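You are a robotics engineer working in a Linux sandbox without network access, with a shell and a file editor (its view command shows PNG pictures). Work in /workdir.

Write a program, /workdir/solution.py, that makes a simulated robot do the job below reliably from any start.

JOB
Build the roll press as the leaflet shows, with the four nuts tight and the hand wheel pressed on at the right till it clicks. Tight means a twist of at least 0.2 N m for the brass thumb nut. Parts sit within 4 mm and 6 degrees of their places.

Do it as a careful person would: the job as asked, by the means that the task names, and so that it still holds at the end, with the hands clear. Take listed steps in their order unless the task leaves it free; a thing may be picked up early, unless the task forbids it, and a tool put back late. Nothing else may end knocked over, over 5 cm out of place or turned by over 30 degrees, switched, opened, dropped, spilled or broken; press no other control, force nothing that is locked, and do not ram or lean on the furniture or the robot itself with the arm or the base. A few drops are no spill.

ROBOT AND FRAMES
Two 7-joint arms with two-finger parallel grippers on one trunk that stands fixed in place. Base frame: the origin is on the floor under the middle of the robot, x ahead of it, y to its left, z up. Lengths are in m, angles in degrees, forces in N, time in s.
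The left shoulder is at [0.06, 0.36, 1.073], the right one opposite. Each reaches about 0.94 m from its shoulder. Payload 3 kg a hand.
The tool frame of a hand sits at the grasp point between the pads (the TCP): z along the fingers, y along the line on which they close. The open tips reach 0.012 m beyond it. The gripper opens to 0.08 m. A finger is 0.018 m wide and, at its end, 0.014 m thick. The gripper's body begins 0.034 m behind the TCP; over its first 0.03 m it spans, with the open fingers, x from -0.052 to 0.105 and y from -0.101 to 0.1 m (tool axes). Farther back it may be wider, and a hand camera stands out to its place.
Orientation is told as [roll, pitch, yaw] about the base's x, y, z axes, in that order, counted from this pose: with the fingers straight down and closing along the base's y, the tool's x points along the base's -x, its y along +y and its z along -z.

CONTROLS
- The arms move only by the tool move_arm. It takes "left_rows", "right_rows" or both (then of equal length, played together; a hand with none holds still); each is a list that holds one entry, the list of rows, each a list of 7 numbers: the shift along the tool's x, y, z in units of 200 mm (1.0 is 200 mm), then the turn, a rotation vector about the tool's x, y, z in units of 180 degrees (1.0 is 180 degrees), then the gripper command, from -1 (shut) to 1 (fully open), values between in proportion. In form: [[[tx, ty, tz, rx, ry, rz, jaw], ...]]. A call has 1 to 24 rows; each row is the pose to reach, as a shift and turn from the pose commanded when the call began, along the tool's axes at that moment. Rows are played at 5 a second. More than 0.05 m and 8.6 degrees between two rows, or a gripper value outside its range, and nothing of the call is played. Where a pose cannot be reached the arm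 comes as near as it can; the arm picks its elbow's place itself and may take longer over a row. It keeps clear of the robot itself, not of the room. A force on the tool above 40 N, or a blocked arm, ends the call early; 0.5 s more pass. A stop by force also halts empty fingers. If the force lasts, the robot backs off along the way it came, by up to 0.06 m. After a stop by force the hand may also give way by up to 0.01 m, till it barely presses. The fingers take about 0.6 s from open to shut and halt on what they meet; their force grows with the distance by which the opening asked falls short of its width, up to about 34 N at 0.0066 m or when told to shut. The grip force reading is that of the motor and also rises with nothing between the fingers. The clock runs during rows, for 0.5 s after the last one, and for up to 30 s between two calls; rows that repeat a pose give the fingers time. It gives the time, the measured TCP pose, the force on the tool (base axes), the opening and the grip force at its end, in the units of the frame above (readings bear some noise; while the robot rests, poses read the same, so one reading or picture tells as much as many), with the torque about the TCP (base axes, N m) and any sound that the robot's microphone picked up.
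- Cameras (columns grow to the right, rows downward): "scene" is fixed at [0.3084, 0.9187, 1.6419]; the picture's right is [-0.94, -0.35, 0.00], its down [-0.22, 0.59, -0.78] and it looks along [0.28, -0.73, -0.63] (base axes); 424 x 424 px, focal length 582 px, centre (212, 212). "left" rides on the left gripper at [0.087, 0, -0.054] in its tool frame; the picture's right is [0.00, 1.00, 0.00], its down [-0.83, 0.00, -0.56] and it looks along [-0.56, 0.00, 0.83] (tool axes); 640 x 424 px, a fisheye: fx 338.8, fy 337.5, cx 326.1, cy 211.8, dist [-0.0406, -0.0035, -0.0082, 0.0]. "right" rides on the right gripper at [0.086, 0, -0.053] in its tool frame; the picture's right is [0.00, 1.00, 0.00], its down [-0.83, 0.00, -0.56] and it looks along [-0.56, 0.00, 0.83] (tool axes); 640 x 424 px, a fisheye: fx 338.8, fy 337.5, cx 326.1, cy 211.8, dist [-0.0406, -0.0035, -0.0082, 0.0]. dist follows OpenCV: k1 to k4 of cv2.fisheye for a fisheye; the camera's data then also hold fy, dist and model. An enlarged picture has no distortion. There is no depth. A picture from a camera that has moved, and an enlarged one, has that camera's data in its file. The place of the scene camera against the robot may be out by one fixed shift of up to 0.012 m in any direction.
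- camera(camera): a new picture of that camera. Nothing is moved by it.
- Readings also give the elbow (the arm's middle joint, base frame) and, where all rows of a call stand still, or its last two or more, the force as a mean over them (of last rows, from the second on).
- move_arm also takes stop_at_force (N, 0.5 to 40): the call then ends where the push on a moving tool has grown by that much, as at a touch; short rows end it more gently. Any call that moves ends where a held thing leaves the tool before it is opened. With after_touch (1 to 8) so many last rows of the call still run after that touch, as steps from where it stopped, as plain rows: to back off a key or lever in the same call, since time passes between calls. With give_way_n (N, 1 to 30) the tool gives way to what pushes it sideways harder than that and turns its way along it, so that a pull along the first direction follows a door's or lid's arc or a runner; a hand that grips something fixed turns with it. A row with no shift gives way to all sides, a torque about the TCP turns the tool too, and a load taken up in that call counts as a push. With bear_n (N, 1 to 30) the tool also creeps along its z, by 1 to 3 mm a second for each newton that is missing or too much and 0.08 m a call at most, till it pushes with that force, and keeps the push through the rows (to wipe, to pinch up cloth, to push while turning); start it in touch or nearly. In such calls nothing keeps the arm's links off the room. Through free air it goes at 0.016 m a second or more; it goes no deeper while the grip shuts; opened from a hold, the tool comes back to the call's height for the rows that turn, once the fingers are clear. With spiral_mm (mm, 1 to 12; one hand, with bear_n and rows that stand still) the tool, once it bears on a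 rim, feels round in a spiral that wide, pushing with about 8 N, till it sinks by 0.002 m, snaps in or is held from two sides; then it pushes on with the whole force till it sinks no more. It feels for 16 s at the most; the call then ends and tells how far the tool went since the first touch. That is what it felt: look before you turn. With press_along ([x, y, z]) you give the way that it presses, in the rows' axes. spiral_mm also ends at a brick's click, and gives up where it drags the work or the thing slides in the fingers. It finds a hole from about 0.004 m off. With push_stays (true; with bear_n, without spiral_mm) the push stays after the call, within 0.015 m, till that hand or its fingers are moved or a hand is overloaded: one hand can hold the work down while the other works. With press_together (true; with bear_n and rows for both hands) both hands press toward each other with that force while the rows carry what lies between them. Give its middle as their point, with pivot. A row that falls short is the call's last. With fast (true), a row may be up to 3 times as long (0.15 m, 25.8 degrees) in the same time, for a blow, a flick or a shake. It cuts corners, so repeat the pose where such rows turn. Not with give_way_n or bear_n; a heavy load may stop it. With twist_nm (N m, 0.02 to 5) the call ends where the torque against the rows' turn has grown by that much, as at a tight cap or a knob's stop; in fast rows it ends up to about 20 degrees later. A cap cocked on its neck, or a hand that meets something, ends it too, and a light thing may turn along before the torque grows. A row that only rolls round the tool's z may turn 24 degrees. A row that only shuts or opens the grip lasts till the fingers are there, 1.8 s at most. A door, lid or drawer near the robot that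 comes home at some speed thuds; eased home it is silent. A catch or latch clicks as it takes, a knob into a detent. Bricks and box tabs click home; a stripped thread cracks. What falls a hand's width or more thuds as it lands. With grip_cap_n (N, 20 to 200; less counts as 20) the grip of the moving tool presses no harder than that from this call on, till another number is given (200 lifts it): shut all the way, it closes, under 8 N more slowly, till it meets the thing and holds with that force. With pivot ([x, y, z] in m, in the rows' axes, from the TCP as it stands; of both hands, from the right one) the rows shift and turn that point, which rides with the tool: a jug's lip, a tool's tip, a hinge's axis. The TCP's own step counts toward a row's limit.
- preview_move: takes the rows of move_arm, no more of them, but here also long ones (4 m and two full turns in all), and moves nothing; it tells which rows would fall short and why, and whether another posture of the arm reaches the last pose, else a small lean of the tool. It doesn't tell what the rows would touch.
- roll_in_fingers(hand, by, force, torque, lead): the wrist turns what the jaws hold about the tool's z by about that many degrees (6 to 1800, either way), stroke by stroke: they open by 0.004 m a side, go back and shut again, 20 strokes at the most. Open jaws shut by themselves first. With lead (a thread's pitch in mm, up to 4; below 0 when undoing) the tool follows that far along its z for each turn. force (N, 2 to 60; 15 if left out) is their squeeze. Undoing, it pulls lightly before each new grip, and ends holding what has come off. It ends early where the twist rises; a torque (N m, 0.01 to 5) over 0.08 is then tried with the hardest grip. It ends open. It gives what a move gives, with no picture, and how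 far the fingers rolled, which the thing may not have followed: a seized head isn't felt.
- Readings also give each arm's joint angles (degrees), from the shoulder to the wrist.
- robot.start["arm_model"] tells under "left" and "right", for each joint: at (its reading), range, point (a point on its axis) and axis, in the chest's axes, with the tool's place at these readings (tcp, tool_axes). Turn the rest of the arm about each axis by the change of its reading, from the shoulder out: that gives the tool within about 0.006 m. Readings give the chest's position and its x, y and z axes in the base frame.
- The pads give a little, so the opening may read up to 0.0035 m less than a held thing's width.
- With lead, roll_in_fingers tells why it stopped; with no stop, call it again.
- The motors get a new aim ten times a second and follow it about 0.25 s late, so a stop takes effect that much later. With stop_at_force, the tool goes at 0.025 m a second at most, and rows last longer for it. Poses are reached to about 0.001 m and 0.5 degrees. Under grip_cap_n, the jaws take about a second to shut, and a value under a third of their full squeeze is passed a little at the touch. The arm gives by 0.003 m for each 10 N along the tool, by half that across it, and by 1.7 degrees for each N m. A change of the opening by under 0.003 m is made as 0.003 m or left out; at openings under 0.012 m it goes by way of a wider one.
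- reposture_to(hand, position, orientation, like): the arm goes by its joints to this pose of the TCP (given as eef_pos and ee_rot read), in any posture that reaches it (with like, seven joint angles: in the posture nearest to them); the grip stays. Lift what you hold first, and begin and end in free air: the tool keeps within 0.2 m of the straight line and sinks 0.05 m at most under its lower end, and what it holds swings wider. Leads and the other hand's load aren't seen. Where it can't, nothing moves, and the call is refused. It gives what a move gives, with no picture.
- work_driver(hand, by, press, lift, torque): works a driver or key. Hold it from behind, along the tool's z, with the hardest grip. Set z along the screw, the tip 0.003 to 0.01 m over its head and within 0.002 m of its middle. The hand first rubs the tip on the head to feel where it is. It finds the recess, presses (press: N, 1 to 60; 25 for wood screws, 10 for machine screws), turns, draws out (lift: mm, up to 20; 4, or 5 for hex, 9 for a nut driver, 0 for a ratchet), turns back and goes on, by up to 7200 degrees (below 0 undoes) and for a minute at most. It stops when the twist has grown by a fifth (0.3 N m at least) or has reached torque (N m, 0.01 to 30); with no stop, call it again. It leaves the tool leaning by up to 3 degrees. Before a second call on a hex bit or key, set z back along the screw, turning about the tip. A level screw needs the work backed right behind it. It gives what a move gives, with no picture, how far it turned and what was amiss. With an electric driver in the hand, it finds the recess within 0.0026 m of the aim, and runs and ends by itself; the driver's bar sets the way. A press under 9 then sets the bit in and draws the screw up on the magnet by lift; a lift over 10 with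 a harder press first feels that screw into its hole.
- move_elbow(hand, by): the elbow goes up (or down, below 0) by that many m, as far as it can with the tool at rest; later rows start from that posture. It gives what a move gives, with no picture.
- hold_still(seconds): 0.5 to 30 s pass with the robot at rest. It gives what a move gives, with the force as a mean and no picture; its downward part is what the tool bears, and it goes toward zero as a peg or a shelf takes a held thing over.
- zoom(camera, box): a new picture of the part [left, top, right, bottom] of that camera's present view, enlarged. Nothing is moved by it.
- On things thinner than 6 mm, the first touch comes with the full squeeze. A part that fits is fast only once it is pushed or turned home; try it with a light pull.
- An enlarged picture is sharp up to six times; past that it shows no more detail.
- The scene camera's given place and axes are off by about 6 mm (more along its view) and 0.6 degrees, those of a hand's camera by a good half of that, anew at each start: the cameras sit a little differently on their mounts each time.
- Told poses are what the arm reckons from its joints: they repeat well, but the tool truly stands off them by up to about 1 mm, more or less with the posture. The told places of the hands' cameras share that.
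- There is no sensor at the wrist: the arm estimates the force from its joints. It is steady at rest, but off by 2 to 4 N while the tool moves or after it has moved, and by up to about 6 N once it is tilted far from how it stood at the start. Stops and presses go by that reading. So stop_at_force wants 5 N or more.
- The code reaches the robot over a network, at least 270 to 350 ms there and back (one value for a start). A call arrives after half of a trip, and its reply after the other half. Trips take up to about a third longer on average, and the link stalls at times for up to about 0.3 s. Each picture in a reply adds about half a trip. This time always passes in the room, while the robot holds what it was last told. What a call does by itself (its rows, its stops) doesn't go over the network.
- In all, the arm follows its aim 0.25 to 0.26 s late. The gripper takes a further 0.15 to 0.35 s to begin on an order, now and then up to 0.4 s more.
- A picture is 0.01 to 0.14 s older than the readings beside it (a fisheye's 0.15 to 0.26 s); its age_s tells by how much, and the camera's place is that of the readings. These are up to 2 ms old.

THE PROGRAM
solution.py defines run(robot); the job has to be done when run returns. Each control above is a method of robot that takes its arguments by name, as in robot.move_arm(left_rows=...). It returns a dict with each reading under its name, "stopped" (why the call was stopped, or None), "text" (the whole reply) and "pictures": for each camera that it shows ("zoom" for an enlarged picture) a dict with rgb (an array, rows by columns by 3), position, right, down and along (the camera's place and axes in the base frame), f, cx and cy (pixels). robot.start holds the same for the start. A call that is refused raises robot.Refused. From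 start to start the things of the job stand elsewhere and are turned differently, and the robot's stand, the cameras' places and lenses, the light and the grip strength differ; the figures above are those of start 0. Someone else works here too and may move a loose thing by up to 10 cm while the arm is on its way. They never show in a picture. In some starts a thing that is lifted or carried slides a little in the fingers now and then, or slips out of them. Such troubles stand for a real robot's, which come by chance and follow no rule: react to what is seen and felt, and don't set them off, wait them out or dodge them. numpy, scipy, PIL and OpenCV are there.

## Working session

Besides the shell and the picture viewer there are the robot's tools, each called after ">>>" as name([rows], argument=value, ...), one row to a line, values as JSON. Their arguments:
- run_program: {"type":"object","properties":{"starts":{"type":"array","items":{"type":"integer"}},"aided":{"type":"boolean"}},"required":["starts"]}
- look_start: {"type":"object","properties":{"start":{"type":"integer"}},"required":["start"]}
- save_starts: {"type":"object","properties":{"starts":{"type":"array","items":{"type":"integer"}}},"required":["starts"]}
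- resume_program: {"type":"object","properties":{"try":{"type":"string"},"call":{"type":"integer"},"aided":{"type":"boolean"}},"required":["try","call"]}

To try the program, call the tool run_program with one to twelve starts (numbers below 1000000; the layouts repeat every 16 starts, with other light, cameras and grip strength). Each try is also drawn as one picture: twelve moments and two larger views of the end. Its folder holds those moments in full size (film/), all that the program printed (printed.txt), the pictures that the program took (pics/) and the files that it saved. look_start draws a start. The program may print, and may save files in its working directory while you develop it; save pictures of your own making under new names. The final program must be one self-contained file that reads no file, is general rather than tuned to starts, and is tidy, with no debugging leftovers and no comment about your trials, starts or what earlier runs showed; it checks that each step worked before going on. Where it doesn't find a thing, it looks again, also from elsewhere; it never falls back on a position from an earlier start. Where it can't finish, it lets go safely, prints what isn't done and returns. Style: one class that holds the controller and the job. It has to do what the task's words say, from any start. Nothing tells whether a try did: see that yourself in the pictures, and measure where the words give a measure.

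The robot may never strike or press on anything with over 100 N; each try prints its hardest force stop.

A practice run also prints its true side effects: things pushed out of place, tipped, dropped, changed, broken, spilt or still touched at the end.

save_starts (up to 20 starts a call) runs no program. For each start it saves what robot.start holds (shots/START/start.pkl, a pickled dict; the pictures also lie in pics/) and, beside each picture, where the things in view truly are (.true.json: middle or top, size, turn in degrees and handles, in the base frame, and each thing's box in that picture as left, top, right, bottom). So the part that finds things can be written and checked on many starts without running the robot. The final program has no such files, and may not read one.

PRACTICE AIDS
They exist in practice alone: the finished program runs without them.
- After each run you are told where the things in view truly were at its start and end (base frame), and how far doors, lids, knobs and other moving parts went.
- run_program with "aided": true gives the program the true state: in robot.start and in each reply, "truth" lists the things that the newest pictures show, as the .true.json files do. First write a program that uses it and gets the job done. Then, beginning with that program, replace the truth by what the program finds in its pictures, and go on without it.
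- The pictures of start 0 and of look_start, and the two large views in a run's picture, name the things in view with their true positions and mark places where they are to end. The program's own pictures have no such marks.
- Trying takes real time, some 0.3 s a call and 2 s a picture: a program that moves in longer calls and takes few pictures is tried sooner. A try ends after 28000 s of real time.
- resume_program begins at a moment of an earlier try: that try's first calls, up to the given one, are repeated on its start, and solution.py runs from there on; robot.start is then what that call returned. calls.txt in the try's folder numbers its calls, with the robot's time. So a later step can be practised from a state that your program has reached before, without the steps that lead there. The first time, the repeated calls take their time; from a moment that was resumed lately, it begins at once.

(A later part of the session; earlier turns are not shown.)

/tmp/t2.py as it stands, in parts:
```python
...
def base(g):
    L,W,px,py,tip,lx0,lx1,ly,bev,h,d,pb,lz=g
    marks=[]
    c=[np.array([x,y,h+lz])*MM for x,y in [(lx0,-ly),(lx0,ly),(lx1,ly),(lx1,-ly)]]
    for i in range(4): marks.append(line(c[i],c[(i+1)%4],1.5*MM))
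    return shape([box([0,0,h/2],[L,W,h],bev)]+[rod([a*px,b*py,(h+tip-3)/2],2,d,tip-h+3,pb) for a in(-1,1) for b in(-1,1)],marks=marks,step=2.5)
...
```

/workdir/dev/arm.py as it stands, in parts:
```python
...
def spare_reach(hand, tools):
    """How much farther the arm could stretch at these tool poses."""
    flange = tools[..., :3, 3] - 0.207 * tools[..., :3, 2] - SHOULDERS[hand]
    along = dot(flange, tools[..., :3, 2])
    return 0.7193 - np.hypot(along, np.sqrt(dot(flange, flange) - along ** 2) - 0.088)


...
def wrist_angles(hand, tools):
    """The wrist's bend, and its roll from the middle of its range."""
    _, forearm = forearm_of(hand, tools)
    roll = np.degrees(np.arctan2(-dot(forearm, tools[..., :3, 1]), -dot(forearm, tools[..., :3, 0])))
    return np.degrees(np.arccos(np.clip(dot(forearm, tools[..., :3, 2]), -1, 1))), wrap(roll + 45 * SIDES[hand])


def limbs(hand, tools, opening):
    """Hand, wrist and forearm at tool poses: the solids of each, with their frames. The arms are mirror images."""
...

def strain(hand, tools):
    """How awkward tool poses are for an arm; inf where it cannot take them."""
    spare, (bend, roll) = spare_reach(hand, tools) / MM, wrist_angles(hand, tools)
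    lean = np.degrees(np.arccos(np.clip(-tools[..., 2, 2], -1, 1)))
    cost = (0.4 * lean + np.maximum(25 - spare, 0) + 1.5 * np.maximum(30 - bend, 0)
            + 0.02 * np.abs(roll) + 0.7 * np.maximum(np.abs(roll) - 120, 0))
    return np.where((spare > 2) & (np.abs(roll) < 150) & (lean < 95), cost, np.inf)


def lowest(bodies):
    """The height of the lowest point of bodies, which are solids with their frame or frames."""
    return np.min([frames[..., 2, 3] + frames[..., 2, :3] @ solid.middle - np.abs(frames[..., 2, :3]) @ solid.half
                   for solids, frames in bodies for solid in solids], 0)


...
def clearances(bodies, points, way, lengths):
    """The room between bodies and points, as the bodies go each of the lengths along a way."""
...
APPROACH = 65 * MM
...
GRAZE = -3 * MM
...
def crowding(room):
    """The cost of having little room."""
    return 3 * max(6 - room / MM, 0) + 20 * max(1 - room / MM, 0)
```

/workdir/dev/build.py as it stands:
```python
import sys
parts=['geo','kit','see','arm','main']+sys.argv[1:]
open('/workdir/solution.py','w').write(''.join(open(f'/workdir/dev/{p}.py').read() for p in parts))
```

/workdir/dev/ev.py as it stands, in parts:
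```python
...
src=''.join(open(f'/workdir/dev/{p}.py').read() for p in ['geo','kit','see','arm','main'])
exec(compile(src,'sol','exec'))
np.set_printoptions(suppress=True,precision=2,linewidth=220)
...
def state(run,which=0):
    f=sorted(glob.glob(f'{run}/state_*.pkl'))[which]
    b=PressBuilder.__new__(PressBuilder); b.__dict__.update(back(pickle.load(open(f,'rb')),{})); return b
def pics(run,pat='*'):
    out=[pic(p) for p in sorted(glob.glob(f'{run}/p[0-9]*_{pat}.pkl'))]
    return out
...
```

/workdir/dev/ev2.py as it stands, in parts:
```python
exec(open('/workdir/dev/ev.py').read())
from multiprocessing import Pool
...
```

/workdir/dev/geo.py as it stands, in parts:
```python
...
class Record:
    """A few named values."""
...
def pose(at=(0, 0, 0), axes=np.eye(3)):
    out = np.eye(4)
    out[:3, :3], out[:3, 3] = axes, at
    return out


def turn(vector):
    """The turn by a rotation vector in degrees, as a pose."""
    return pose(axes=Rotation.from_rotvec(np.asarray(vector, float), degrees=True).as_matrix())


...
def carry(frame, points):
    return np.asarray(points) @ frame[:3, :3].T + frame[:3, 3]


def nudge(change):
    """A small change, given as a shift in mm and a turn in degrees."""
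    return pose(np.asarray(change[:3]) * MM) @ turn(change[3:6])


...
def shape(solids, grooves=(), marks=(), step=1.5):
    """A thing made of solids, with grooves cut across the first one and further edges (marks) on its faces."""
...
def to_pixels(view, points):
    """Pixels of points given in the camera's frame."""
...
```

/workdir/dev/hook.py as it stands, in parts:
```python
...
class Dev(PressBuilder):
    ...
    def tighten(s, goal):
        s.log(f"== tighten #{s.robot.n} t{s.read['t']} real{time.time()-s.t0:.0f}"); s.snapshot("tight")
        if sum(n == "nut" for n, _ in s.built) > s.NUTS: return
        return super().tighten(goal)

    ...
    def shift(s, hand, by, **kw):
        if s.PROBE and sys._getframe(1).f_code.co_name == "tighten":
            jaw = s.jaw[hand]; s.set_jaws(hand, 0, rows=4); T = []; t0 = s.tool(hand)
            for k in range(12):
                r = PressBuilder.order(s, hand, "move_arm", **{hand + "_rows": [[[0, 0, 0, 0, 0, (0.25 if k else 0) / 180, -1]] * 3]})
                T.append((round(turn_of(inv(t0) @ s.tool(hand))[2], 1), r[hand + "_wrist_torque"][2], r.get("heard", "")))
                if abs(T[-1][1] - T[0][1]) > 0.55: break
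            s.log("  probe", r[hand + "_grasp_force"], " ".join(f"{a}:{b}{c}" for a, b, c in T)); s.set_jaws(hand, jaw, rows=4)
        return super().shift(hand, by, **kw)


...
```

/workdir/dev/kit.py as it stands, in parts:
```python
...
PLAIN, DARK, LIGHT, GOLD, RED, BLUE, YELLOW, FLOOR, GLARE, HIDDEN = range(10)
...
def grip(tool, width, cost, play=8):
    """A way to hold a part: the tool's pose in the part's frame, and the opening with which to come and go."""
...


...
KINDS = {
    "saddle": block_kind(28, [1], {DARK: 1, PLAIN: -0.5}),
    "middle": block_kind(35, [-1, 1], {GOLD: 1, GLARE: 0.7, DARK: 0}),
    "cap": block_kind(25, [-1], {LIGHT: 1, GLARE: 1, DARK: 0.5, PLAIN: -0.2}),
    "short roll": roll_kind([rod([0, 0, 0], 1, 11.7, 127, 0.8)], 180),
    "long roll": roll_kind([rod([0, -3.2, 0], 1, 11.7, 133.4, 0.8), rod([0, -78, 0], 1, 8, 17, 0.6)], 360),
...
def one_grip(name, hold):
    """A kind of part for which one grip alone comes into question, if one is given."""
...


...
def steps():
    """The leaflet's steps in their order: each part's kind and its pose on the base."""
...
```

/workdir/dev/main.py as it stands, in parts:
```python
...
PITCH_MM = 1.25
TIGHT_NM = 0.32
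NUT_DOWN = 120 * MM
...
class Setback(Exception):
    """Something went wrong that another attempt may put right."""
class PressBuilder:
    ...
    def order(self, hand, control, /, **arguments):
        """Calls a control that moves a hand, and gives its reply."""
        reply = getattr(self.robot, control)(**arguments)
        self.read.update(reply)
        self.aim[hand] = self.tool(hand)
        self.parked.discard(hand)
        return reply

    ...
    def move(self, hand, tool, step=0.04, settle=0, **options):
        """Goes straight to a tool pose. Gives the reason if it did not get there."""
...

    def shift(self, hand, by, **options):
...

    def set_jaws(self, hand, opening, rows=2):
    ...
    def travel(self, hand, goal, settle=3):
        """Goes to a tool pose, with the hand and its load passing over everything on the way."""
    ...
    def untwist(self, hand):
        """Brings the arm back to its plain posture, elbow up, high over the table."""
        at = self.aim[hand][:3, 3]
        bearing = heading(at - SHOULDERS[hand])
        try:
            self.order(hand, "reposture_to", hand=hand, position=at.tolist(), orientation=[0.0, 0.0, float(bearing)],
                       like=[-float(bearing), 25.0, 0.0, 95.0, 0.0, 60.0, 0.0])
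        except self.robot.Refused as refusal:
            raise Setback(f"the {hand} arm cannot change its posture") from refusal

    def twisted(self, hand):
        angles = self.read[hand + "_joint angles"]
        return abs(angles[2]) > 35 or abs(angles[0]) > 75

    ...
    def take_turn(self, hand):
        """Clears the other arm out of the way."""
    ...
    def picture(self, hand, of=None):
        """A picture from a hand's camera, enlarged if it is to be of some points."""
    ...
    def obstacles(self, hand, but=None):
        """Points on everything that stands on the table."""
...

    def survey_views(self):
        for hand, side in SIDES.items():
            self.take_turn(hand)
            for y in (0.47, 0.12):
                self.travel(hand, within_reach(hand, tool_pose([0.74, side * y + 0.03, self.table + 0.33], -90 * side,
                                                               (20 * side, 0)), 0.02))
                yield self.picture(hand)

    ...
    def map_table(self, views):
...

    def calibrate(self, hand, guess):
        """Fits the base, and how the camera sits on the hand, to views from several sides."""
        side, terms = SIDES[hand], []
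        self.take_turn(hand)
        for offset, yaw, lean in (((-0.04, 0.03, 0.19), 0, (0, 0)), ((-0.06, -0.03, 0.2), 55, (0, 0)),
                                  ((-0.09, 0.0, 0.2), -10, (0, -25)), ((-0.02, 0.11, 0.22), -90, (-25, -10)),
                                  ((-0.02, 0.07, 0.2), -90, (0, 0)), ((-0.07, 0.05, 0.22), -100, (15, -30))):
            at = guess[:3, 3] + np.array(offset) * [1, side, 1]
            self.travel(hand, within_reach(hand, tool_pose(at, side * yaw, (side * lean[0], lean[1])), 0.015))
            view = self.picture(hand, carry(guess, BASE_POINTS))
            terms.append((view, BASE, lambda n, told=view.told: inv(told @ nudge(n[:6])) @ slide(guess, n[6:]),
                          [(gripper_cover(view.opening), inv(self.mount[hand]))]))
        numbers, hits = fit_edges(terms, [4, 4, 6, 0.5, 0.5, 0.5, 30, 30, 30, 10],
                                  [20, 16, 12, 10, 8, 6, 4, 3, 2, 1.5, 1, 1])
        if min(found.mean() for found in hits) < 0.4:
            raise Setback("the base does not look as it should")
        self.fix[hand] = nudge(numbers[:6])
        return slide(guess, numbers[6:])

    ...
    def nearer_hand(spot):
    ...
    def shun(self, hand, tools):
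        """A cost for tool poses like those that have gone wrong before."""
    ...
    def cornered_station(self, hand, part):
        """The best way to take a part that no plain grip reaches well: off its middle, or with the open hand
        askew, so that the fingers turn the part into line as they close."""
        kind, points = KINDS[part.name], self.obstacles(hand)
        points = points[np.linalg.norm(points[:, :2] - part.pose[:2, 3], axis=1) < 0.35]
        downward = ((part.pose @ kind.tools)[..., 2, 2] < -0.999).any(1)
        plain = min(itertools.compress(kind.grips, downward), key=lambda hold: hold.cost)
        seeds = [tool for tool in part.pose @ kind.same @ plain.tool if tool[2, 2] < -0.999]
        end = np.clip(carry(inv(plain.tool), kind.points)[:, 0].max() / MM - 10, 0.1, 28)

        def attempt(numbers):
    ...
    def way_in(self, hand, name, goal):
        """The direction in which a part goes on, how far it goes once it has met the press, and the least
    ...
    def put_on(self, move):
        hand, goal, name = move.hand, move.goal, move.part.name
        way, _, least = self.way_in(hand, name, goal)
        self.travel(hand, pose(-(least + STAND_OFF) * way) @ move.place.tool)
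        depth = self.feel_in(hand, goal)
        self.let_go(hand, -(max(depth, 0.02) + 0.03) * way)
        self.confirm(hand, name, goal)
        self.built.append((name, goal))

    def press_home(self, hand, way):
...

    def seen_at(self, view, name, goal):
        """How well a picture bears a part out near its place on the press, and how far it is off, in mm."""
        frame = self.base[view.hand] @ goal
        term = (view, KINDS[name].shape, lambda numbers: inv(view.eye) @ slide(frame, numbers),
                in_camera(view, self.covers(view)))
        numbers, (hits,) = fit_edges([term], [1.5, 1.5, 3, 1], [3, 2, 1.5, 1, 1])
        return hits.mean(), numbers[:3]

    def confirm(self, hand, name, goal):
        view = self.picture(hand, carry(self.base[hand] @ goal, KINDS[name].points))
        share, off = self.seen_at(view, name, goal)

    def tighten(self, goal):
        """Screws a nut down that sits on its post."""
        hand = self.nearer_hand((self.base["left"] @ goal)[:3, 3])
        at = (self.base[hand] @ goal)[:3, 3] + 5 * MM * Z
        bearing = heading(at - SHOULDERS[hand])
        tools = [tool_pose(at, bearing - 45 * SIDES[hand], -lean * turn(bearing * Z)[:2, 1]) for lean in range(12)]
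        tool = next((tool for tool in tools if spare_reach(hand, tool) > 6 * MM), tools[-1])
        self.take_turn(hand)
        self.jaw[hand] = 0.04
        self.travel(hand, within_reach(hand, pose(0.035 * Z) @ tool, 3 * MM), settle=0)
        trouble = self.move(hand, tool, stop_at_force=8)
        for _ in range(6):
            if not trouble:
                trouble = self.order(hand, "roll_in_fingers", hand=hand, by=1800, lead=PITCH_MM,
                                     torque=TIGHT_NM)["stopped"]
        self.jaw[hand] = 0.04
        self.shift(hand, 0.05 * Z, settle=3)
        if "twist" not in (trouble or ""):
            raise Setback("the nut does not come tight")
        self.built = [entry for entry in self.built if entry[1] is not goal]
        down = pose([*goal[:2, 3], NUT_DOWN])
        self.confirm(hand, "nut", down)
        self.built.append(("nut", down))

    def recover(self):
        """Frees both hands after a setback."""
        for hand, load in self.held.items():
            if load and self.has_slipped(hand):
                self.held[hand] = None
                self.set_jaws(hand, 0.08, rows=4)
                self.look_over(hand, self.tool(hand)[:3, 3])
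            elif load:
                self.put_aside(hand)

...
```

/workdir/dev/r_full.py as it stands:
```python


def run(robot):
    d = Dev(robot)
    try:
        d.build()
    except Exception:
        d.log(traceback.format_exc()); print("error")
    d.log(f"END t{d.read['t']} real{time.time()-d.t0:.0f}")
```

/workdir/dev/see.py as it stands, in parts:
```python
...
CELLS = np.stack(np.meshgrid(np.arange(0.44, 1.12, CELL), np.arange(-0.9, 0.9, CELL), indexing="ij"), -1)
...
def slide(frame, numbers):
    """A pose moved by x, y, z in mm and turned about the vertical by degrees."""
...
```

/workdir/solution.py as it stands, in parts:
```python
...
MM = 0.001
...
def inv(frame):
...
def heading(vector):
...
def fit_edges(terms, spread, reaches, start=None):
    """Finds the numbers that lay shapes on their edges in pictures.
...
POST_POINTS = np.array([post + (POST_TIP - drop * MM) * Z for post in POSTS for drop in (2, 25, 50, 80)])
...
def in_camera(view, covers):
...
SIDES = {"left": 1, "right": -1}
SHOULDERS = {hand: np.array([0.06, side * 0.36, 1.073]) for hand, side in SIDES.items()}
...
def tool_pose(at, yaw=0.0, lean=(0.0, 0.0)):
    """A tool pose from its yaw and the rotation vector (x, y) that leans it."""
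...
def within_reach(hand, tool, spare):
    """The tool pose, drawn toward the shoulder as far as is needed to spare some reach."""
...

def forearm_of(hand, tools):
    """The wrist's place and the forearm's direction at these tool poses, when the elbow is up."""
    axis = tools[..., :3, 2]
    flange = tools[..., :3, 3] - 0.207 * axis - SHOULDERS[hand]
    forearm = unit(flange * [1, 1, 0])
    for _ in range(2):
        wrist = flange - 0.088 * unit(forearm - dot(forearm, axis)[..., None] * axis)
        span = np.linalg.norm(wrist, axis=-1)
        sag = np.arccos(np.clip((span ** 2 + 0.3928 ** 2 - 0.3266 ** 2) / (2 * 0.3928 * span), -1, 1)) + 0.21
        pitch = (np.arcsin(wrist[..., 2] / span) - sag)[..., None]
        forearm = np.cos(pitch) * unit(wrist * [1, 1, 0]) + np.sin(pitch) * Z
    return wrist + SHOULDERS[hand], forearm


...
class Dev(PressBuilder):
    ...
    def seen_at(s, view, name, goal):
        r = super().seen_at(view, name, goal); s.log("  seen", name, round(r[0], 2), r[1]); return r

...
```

```bash
cd /workdir && cat > dev/ed.py <<'EOF'
def sub(path, old, new, count=1):
    s=open(path).read(); assert old in s, (path, old[:60]); open(path,'w').write(s.replace(old,new,count))
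def between(path, a, b, new):
    s=open(path).read(); i=s.index(a); j=s.index(b,i) if b else len(s); open(path,'w').write(s[:i]+new+s[j:])
M,H,A,K,S,G=('/workdir/dev/%s.py'%n for n in ('main','hook','arm','kit','see','geo'))
EOF
python3 - <<'EOF'
exec(open('/workdir/dev/ed.py').read())
between(M,'    def cornered_station(','    def way_in(','''    def cornered_station(self, hand, part):
        """The best way to take a part that no plain grip reaches well: off its middle, or with the open hand
        askew and to one side, so that the fingers draw the part into line as they close."""
        kind, points = KINDS[part.name], self.obstacles(hand)
        points = points[np.linalg.norm(points[:, :2] - part.pose[:2, 3], axis=1) < 0.35]
        tools = part.pose @ kind.tools
        leaning = 1e5 * (1 + tools[..., 2, 2]) + [[hold.cost] for hold in kind.grips]
        number, way = np.unravel_index(leaning.argmin(), leaning.shape)
        plain, top, round_ = kind.grips[number], tools[number, way], kind.rests[part.rest][1] == 1

        def attempt(numbers, flip):
            along, aside, lift, roll, pitch, yaw, wider = numbers
            in_line = top @ turn(flip * Z) @ nudge([along, 0, -lift, 0, pitch, 0])
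            hold = Record(tool=inv(part.pose) @ in_line, width=plain.width, cost=0,
                          opening=min(plain.opening + (2 * abs(aside) + wider) * MM, 0.08))
            tool = slide(in_line, [0, 0, 0, yaw]) @ nudge([0, aside, 0, roll, 0, 0])
            bodies = limbs(hand, tool, hold.opening)
            lack = max(3 * MM - spare_reach(hand, tool), 0) + max(self.table + 2 * MM - lowest(bodies), 0)
            cost = strain(hand, tool) + self.shun(hand, tool) + np.abs(numbers) @ [1, 1.5, 3, 1.5, 0, 0.6 * (not round_), 0.2]
            if lack or not np.isfinite(cost):
                return Record(cost=2000 + lack / MM, room=-1)
            room = clearances(bodies, points, Z, np.linspace(0, APPROACH, 4)).min()
            return Record(cost=cost + 2 * crowding(room), room=room, tool=tool, hold=hold)

        end = np.clip(carry(inv(top) @ part.pose, kind.points)[:, 0].max() / MM - 8, 0.1, 30)
        side, swing = 44 - plain.opening / MM / 2, 90 if round_ else 40
        bounds = [(-end, end), (-side, side), (0, 6), (-28, 28), (-45, 45), (-swing, swing), (0, 20)]
        pick = Record(cost=np.inf, room=-1)
        for count, flip in enumerate([0, 180] * 3):
            if count < 2 or pick.room < 3 * MM:
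                found = optimize.differential_evolution(lambda numbers: attempt(numbers, flip).cost, bounds, popsize=9,
                                                        maxiter=45, seed=count, polish=False)
                pick = min(pick, attempt(found.x, flip), key=lambda entry: entry.cost)
        if pick.room < GRAZE:
            return None
        return Record(hand=hand, kind=one_grip(part.name, pick.hold), least=np.array([pick.cost]),
                      best=lambda _: pick)

''')
EOF
cat > /tmp/a.py <<'EOF'
exec(open('/workdir/dev/ev.py').read().replace("exec(compile(src","src=src.replace('        if pick.room < GRAZE:','        global PICK; PICK=pick\\n        if pick.room < GRAZE:').replace('return Record(cost=cost + 2 * crowding(room), room=room,','return Record(numbers=numbers.copy(),cost=cost + 2*crowding(room), room=room,').replace('                pick = min(pick, attempt(found.x','                print(round(found.fun),end=chr(32)); pick = min(pick, attempt(found.x')\nexec(compile(src"))
def load(run):
    b=state(run)
    b.bench=np.abs(CELLS[...,0]-0.75)<0.2; b.cradle=None; b.loose=[]; b.ground=np.full(CELLS.shape[:2],HIDDEN,np.uint8)
    V=pics(run,'survey_views')
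    for v in V: v.eye=v.told@b.fix[v.hand]
    b.map_table(V); return b
for run,name,hand,n in [[('1','cap','left',4),('0','middle','left',2)],[('11','spring','right',5),('11','saddle','left',0),('8','spring','right',5)]][int(sys.argv[1])]:
    b=load('runs/007_start'+run); part=max((p for p in b.loose if p.name==name and abs(p.pose[1,3]-b.base[hand][1,3])<.25),key=lambda p:p.pose[0,3])
    for st in steps()[:n]: b.built+=st
    b.loose=[p for p in b.loose if p.name not in [k for k,_ in b.built]]
    t=time.time(); s=b.cornered_station(hand,part); G=[]
    for i,(solids,f) in enumerate(limbs(hand,PICK.tool,PICK.hold.opening)):
        for m,sd in enumerate(solids): G.append((round(float(clearances([([sd],f)],b.obstacles(hand),Z,np.linspace(0,.065,6)).min()*1000),1),i,m))
    print(run,name,round(time.time()-t),'s',round(PICK.cost),PICK.numbers.round(0),sorted(G)[:3])
EOF
export OMP_NUM_THREADS=1; python3 /tmp/a.py 0 > /tmp/o0 & python3 /tmp/a.py 1; wait; cat /tmp/o0
```

```text
10 8 11 spring 31 s 8 [  0.   0.   0.  -0. -18. -12.   0.] [(8.3, 0, 0), (8.3, 0, 3), (9.7, 0, 6)]
40 32 11 saddle 20 s 32 [  0.   0.   0.   0. -28. -15.   5.] [(6.6, 0, 0), (6.6, 0, 10), (6.7, 0, 3)]
70 44 8 spring 23 s 44 [  1.   0.   1.   4. -28.  33.   4.] [(5.8, 0, 6), (5.8, 0, 10), (9.3, 0, 3)]
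411 296 465 301 448 319 1 cap 68 s 296 [  5.  26.   2.   1. -31.  18.  12.] [(-2.8, 0, 12), (-2.7, 0, 7), (-2.7, 1, 0)]
62 46 0 middle 19 s 46 [  0.  -0.   0.  -0. -36.  26.  13.] [(6.3, 0, 0), (6.7, 0, 6), (7.0, 0, 3)]
```

```bash
cd /workdir && python3 - <<'EOF'
exec(open('/workdir/dev/ed.py').read())
between(M,'            lack = max(3 * MM - spare_reach','        end = np.clip(carry','''            lack = max(3 * MM - spare_reach(hand, tool), 0) + max(self.table + 2 * MM - lowest(bodies), 0)
            cost = (self.shun(hand, tool) + 50 * lack / MM + 5 * max(abs(wrist_angles(hand, tool)[1]) - 145, 0)
                    + np.abs(numbers) @ [1, 1.5, 3, 1.5, 0.4, 0.6 * (not round_), 0.2])
            if lack > 20 * MM:
                return Record(cost=cost + 1000, room=-1)
            room = clearances(bodies, points, Z, np.linspace(0, APPROACH, 4)).min()
            return Record(cost=cost + 2 * crowding(room), room=room if lack < MM else -1, tool=tool, hold=hold)

''')
EOF
sed -i "s/'return Record(cost=cost + 2 \* crowding(room), room=room,','return Record(numbers=numbers.copy(),cost=cost + 2\*crowding(room), room=room,'/'return Record(cost=cost + 2 * crowding(room), room=room','return Record(numbers=numbers.copy(),cost=cost + 2*crowding(room), room=room'/; s/print(round(found.fun),end=chr(32))/print(round(found.fun),found.x.round(0))/" /tmp/a.py
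sed "s/\[\[('1','cap','left',4),('0','middle','left',2)\]/[[('1','cap','left',4)]/" /tmp/a.py > /tmp/b.py
sed "s/src=src.replace(/src=src.replace('popsize=9,','popsize=9,strategy=\\\\\"rand1bin\\\\\",recombination=0.9,mutation=(0.3,0.8),').replace('maxiter=45','maxiter=110').replace(/" /tmp/b.py > /tmp/c.py
export OMP_NUM_THREADS=1; python3 /tmp/b.py 0 > /tmp/o0 & timeout 550 python3 /tmp/c.py 0; wait; cat /tmp/o0
```

```text
174 [-29.  -0.   6. -16.   9.  24.   1.]
108 [ 30.   0.   6.  14. -12.  12.   0.]
158 [-30. -22.   6.  -9.   5.  36.   7.]
108 [ 30.   0.   6.  14. -12.  12.   1.]
134 [-30.  -0.   6. -15.  10.  19.   0.]
110 [ 30.   1.   6.  14. -12.  11.   0.]
1 cap 202 s 108 [ 30.   0.   6.  14. -12.  12.   1.] [(1.4, 0, 7), (1.4, 1, 0), (3.7, 0, 3)]
174 [-30.  -1.   6. -15.   9.  23.   1.]
135 [ 30.  -0.   6.  14. -12.  11.   0.]
195 [-30. -22.   6.  -9.   5.  37.  15.]
136 [ 30.   2.   6.  13. -12.  11.   2.]
144 [-30.  -0.   6. -15.  10.  20.   1.]
135 [ 30.   1.   6.  14. -12.  12.   1.]
1 cap 83 s 135 [ 30.  -0.   6.  14. -12.  11.   0.] [(0.7, 0, 7), (0.7, 1, 0), (3.5, 0, 3)]
```

```bash
cd /workdir && python3 - <<'EOF'
exec(open('/workdir/dev/ed.py').read())
sub(M,'''askew and to one side, so that the fingers draw the part into line as they close."""''','''askew, so that the fingers turn the part into line as they close."""''')
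sub(M,'along, aside, lift, roll, pitch, yaw, wider = numbers','along, lift, roll, pitch, yaw, wider = numbers')
sub(M,'''            hold = Record(tool=inv(part.pose) @ in_line, width=plain.width, cost=0,
                          opening=min(plain.opening + (2 * abs(aside) + wider) * MM, 0.08))
            tool = slide(in_line, [0, 0, 0, yaw]) @ nudge([0, aside, 0, roll, 0, 0])
''','''            hold = grip(inv(part.pose) @ in_line, plain.width / MM, 0, play)
            tool = slide(in_line, [0, 0, 0, yaw]) @ turn(roll * X)
''')
sub(M,'along, lift, roll, pitch, yaw, wider = numbers','along, lift, roll, pitch, yaw, play = numbers')
sub(M,'[1, 1.5, 3, 1.5, 0.4, 0.6 * (not round_), 0.2]','[1, 3, 1.5, 0.4, 0.6 * (not round_), 0.2]')
between(M,'        end = np.clip(carry(inv(top)','        if pick.room < GRAZE','''        end = np.clip(carry(inv(top) @ part.pose, kind.points)[:, 0].max() / MM - 5, 0, 33) * (not round_) + 2
        swing = 90 if round_ else 35
        bounds = [(-end, end), (0, 8), (-24, 24), (-45, 45), (-swing, swing), (4, 20)]
        pick = Record(cost=np.inf, room=-1)
        for count, flip in enumerate([0, 180] * 2):
            if count < 2 or pick.room < 3 * MM:
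                found = optimize.differential_evolution(lambda numbers: attempt(numbers, flip).cost, bounds, popsize=9,
                                                        maxiter=45, seed=count, polish=False)
                pick = min(pick, attempt(found.x, flip), key=lambda entry: entry.cost)
''')
EOF
sed -i "s/abs(p.pose\[1,3\]-b.base\[hand\]\[1,3\])<.25/abs(p.pose[1,3]-b.base[hand][1,3])<(.1 if run=='11' and name=='spring' else .25)/" /tmp/a.py
export OMP_NUM_THREADS=1; python3 /tmp/a.py 0 > /tmp/o0 & python3 /tmp/a.py 1; wait; cat /tmp/o0
```

```text
47 [ -2.   6.  15.   6. -33.  10.]
139 [  1.   6.  18. -20.  90.   4.]
11 spring 30 s 47 [ -2.   6.  15.   6. -33.  10.] [(5.9, 1, 0), (6.1, 0, 6), (6.8, 0, 0)]
10 [-0.  0. -0. 20.  0.  6.]
15 [  6.   0.  -0. -17.   0.   6.]
11 saddle 17 s 10 [-0.  0. -0. 20.  0.  6.] [(6.0, 0, 6), (6.3, 0, 0), (6.3, 0, 3)]
18 [ 0.  0.  0. 43. 38.  6.]
22 [  2.   1.   3. -28.  32.  10.]
8 spring 28 s 18 [ 0.  0.  0. 43. 38.  6.] [(6.3, 0, 0), (6.3, 0, 3), (20.0, 0, 1)]
99 [-34.   7. -16.   7.  23.  11.]
95 [34.  7. 15. -9. 17. 11.]
1 cap 23 s 95 [34.  7. 15. -9. 17. 11.] [(6.0, 0, 3), (6.0, 0, 7), (6.0, 1, 0)]
30 [-0.  0.  7. 36.  4. 10.]
27 [  0.   0.  -1. -36.  13.  12.]
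0 middle 19 s 27 [  0.   0.  -1. -36.  13.  12.] [(6.8, 0, 6), (7.9, 0, 0), (8.5, 0, 3)]
```

```bash
cd /workdir && python3 - <<'EOF'
exec(open('/workdir/dev/ed.py').read())
between(A,'def strain(hand, tools):','def lowest(','''def awkwardness(hand, tools):
    """A cost for tool poses that lean, stretch the arm, straighten the wrist or roll it far."""
    spare, (bend, roll) = spare_reach(hand, tools) / MM, wrist_angles(hand, tools)
    lean = np.degrees(np.arccos(np.clip(-tools[..., 2, 2], -1, 1)))
    return (0.4 * lean + np.maximum(25 - spare, 0) + 1.5 * np.maximum(30 - bend, 0) + 0.02 * np.abs(roll)
            + 0.7 * np.maximum(np.abs(roll) - 120, 0) + 10 * np.maximum(np.abs(roll) - 147, 0))


def strain(hand, tools):
    """How awkward tool poses are for an arm; inf where it cannot take them."""
    able = (spare_reach(hand, tools) > 2 * MM) & (np.abs(wrist_angles(hand, tools)[1]) < 152) & (tools[..., 2, 2] < 0.09)
    return np.where(able, awkwardness(hand, tools), np.inf)


''')
sub(M,'''self.shun(hand, tool) + 50 * lack / MM + 5 * max(abs(wrist_angles(hand, tool)[1]) - 145, 0)
                    + np.abs(numbers) @ [1, 3, 1.5, 0.4,''','''awkwardness(hand, tool) + self.shun(hand, tool) + 50 * lack / MM
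                    + np.abs(numbers) @ [1, 3, 1.2, 0,''')
EOF
cat > /tmp/a.py <<'EOF'
exec(open('/workdir/dev/ev.py').read())
R={}
for run in('runs/009_start0','runs/009_start2'):
    b=state(run); V=pics(run,'confirm'); last=state(run,-1).built+steps()[-1]
    for i,v in enumerate(V):
        b.built=v.built; b.base[v.hand]=v.base
        nxt=V[i+1].built if i+1<len(V) else last
        new=[e for e in nxt if not any(e[0]==o[0] and np.allclose(e[1],o[1]) for o in v.built)]
        if not new: new=[min([e for e in steps()[6]],key=lambda e:np.linalg.norm(to_pixels(v,carry(inv(v.eye),(v.base@e[1])[:3,3]))-np.array(v.lab.shape[1::-1])/2))]
        name,goal=new[0]; way=-Y if name=='wheel' else Z
        row=[]
        for d in (0,4,8,14,25,45):
            s,off=b.seen_at(v,name,pose(d*MM*way)@goal); row.append(f'{s:.2f}/{off@way:.0f}')
        print(name[:5],' '.join(row))
EOF
python3 /tmp/a.py | paste - - | column -t
```

```text
bash: column: command not found
```

```bash
cd /workdir && python3 /tmp/a.py | sort | awk 'NR%2==1'
```

```text
cap 0.94/-3 0.94/-6 0.92/-10 0.75/-13 0.58/-3 0.52/-2
cap 0.98/-2 0.98/-6 0.98/-9 0.50/-7 0.48/-2 0.49/-2
long  0.91/-2 0.91/-6 0.90/-10 0.62/-12 0.32/-11 0.30/-2
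middl 0.89/-3 0.90/-7 0.90/-9 0.88/-14 0.55/-4 0.51/-4
middl 0.96/-2 0.97/-6 0.94/-10 0.68/-11 0.46/-4 0.42/-2
nut 0.93/-1 0.92/-5 0.41/0 0.39/-2 0.31/-0 0.00/0
nut 0.94/-2 0.94/-5 0.33/1 0.32/-4 0.15/0 0.00/0
nut 0.95/-1 0.95/-5 0.43/2 0.42/-3 0.30/-0 0.00/0
nut 0.96/-2 0.95/-6 0.43/0 0.27/-0 0.34/-1 0.00/0
nut 0.97/-1 0.98/-5 0.45/1 0.42/-2 0.31/-1 0.00/0
nut 0.98/-1 0.98/-5 0.45/1 0.46/-3 0.32/0 0.00/0
nut 0.98/-1 0.98/-5 0.47/2 0.50/-2 0.37/0 0.52/-0
nut 0.99/-1 0.99/-5 0.46/1 0.46/-3 0.28/-1 0.00/0
saddl 0.99/-1 0.98/-5 0.98/-8 0.74/-8 0.37/-6 0.43/-2
saddl 0.99/-2 1.00/-6 1.00/-10 0.74/-12 0.37/-0 0.32/0
short 0.87/-2 0.87/-6 0.88/-10 0.54/-13 0.32/-5 0.17/-2
sprin 0.97/-2 0.66/-1 0.64/-3 0.55/-2 0.39/-1 0.18/-1
sprin 0.98/-2 0.71/-1 0.63/-1 0.58/-1 0.50/-2 0.45/1
sprin 1.00/-2 0.70/-1 0.65/-1 0.54/-1 0.48/-1 0.35/-0
sprin 1.00/-2 1.00/-5 0.61/-2 0.52/-1 0.50/-1 0.35/-0
wheel 0.97/-1 0.98/-5 0.31/3 0.34/-1 0.17/1 0.29/-0
```

```bash
cd /workdir && python3 - <<'EOF'
exec(open('/workdir/dev/ed.py').read())
sub(M,'''        reply = getattr(self.robot, control)(**arguments)
''','''        try:
            reply = getattr(self.robot, control)(**arguments)
        except self.robot.Refused as refusal:
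            raise Setback(f"{control} was refused: {refusal}") from refusal
''')
between(M,'        try:\n            self.order(hand, "reposture_to"','    def twisted(','''        self.order(hand, "reposture_to", hand=hand, position=at.tolist(), orientation=[0.0, 0.0, float(bearing)],
                   like=[-float(bearing), 25.0, 0.0, 95.0, 0.0, 60.0, 0.0])

''')
between(M,'    def calibrate(','            view = self.picture(hand, carry(guess','''    def calibrate(self, hand, guess):
        """Fits the base, and how the camera sits on the hand, to views from several sides."""
        terms = []
        self.take_turn(hand)
        for tool in viewpoints(hand, guess):
            self.travel(hand, tool)
''')
sub(A,'def forearm_of(','''def viewpoints(hand, base):
    """Tool poses from which a hand's camera sees the base from different sides."""
    side = SIDES[hand]
    views = (((-0.04, 0.03, 0.19), 0, (0, 0)), ((-0.06, -0.03, 0.2), 55, (0, 0)), ((-0.09, 0.0, 0.2), -10, (0, -25)),
             ((-0.02, 0.11, 0.22), -90, (-25, -10)), ((-0.02, 0.07, 0.2), -90, (0, 0)),
             ((-0.07, 0.05, 0.22), -100, (15, -30)))
    return [within_reach(hand, tool_pose(base[:3, 3] + np.array(offset) * [1, side, 1], side * yaw,
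                                         (side * lean[0], lean[1])), 0.015) for offset, yaw, lean in views]


def forearm_of(''')
between(M,'    def seen_at(','    def recover(','''    def seen_at(self, view, name, goal):
        """How well a picture bears a part out on its way onto the press, and how far short of its place it is."""
        way, length, _ = self.way_in(view.hand, name, goal)
        covers, best = in_camera(view, self.covers(view)), (0.0, 0.0)
        for short in np.arange(-MM, length + 5 * MM, 5 * MM):
            frame = pose(-short * way) @ self.base[view.hand] @ goal
            term = view, KINDS[name].shape, lambda numbers: inv(view.eye) @ slide(frame, numbers), covers
            numbers, (hits,) = fit_edges([term], [1.5, 1.5 + 1.5 * abs(way[1]), 1.5 + 1.5 * abs(way[2]), 1],
                                         [3, 2, 1.5, 1, 1])
            best = max(best, (hits.sum() / max(len(hits), 40), short - numbers[:3] @ way * MM))
            if best[0] > 0.85:
                break
        return best

    def shortfall(self, hand, name, goal):
        """How far short of its place on the press a part sits; inf if it is not to be seen from any side."""
        points = carry(self.base[hand] @ goal, KINDS[name].points)
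        best = self.seen_at(self.picture(hand, points), name, goal)
        for tool in viewpoints(hand, self.base[hand])[1:4]:
            if best[0] < 0.8:
                self.travel(hand, tool)
                view = self.picture(hand, np.vstack([points, carry(self.base[hand], POST_POINTS)]))
                best = max(best, self.seen_at(view, name, goal))
        return best[1] if best[0] > 0.6 else np.inf

    def spin_nut(self, hand, goal, degrees):
        """Turns a nut on its post until the twist rises or the turn is done. Tells whether the twist rose."""
        at = (self.base[hand] @ goal)[:3, 3] + 5 * MM * Z
        bearing = heading(at - SHOULDERS[hand])
        tools = [tool_pose(at, bearing - 45 * SIDES[hand], -lean * turn(bearing * Z)[:2, 1]) for lean in range(12)]
        tool = next((tool for tool in tools if spare_reach(hand, tool) > 6 * MM), tools[-1])
        self.take_turn(hand)
        self.jaw[hand] = 0.04
        self.travel(hand, within_reach(hand, pose(0.035 * Z) @ tool, 3 * MM), settle=0)
        stop, left = self.move(hand, tool, stop_at_force=8), abs(degrees)
        while not stop and left > 30:
            sign = float(np.sign(degrees))
            reply = self.order(hand, "roll_in_fingers", hand=hand, by=sign * min(left, 1800), lead=sign * PITCH_MM,
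                               torque=TIGHT_NM if sign > 0 else 2 * TIGHT_NM)
            stop, left = reply["stopped"], left - max(abs(reply.get("fingers rolled", 0)), 100)
        self.set_jaws(hand, 0.04)
        self.shift(hand, 0.05 * Z, settle=3)
        return "twist" in (stop or "")

    def tighten(self, goal):
        """Screws a nut down that sits on its post."""
        hand = self.nearer_hand((self.base["left"] @ goal)[:3, 3])
        tight, down = self.spin_nut(hand, goal, 4000), pose([*goal[:2, 3], NUT_DOWN])
        self.built = [entry for entry in self.built if entry[1] is not goal]
        seated = tight and self.shortfall(hand, "nut", down) < 2 * MM
        self.built.append(("nut", down if seated else goal))
        if tight and not seated:
            self.spin_nut(hand, goal, -400)
        if not seated:
            raise Setback("the nut does not come tight on its spring")

''')
sub(M,'''        self.confirm(hand, name, goal)
        self.built.append((name, goal))
''','''        if self.shortfall(hand, name, goal) > 4 * MM:
            raise Setback(f"the {name} is not at its place")
        self.built.append((name, goal))
''')
sub(H,'round(r[0], 2), r[1])','round(r[0], 2), round(r[1] * 1000, 1))')
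sub(H,'co_name == "tighten"','co_name == "spin_nut"')
sub(H,'if sum(n == "nut" for n, _ in s.built) > s.NUTS: return','if sum(n == "nut" for n, _ in s.built) > s.NUTS: return')
s=open('/workdir/dev/r_full.py').read()
open('/workdir/dev/r_quick.py','w').write(s.replace('d = Dev(robot)','d = Dev(robot); d.NUTS = 1; d.PROBE = True'))
EOF
python3 dev/build.py hook r_quick; python3 -m pyflakes solution.py 2>&1 | head; sed -n '/def feel_in/,/def put_on/p' dev/main.py
```

```text
python3.13: No module named pyflakes
    def feel_in(self, hand, goal):
        """Leads the held part onto the press, trying a little to each side where it butts. Gives how far it went."""
        name = self.held[hand].name
        way, length, least = self.way_in(hand, name, goal)
        left = length
        for x, y in ((0, 0), (0, 0), (0, 1.6), (0, -1.6), (1.4, 0.8), (-1.4, -0.8), (1.4, -0.8), (-1.4, 0.8)):
            hold = self.check_hold(hand)
            place = hold and self.press_station(hand, name, goal, hold).close_to(self.aim[hand])
            if not place or not np.isfinite(place.cost):
                raise Setback(f"the {name} has slid too far in the fingers")
            seated, short = pose((length - least) * way) @ place.tool, place.detail
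            if name == "wheel":
                trouble = self.move(hand, pose(-(length + 3 * MM) * way) @ seated, step=0.02, settle=2)
                if not trouble and self.press_home(hand, way):
                    return length
            else:
                seated = pose([x * MM, y * MM, 0]) @ seated
                end = pose((1.5 * MM * (short == 0) - short) * way) @ seated
                trouble = (self.move(hand, pose(-(left + 6 * MM) * way) @ seated, step=0.02)
                           or self.move(hand, end, stop_at_force=9))
                if self.has_slipped(hand):
                    raise Setback(f"the {name} has slipped out")
                if not trouble or (end - self.tool(hand))[:3, 3] @ way < 4.5 * MM:
                    return length - short
                left = (seated - self.tool(hand))[:3, 3] @ way
            self.shift(hand, -((seated - self.tool(hand))[:3, 3] @ -way + left + 8 * MM) * way, settle=3)
        raise Setback(f"the {name} does not go on")

    def put_on(self, move):
```

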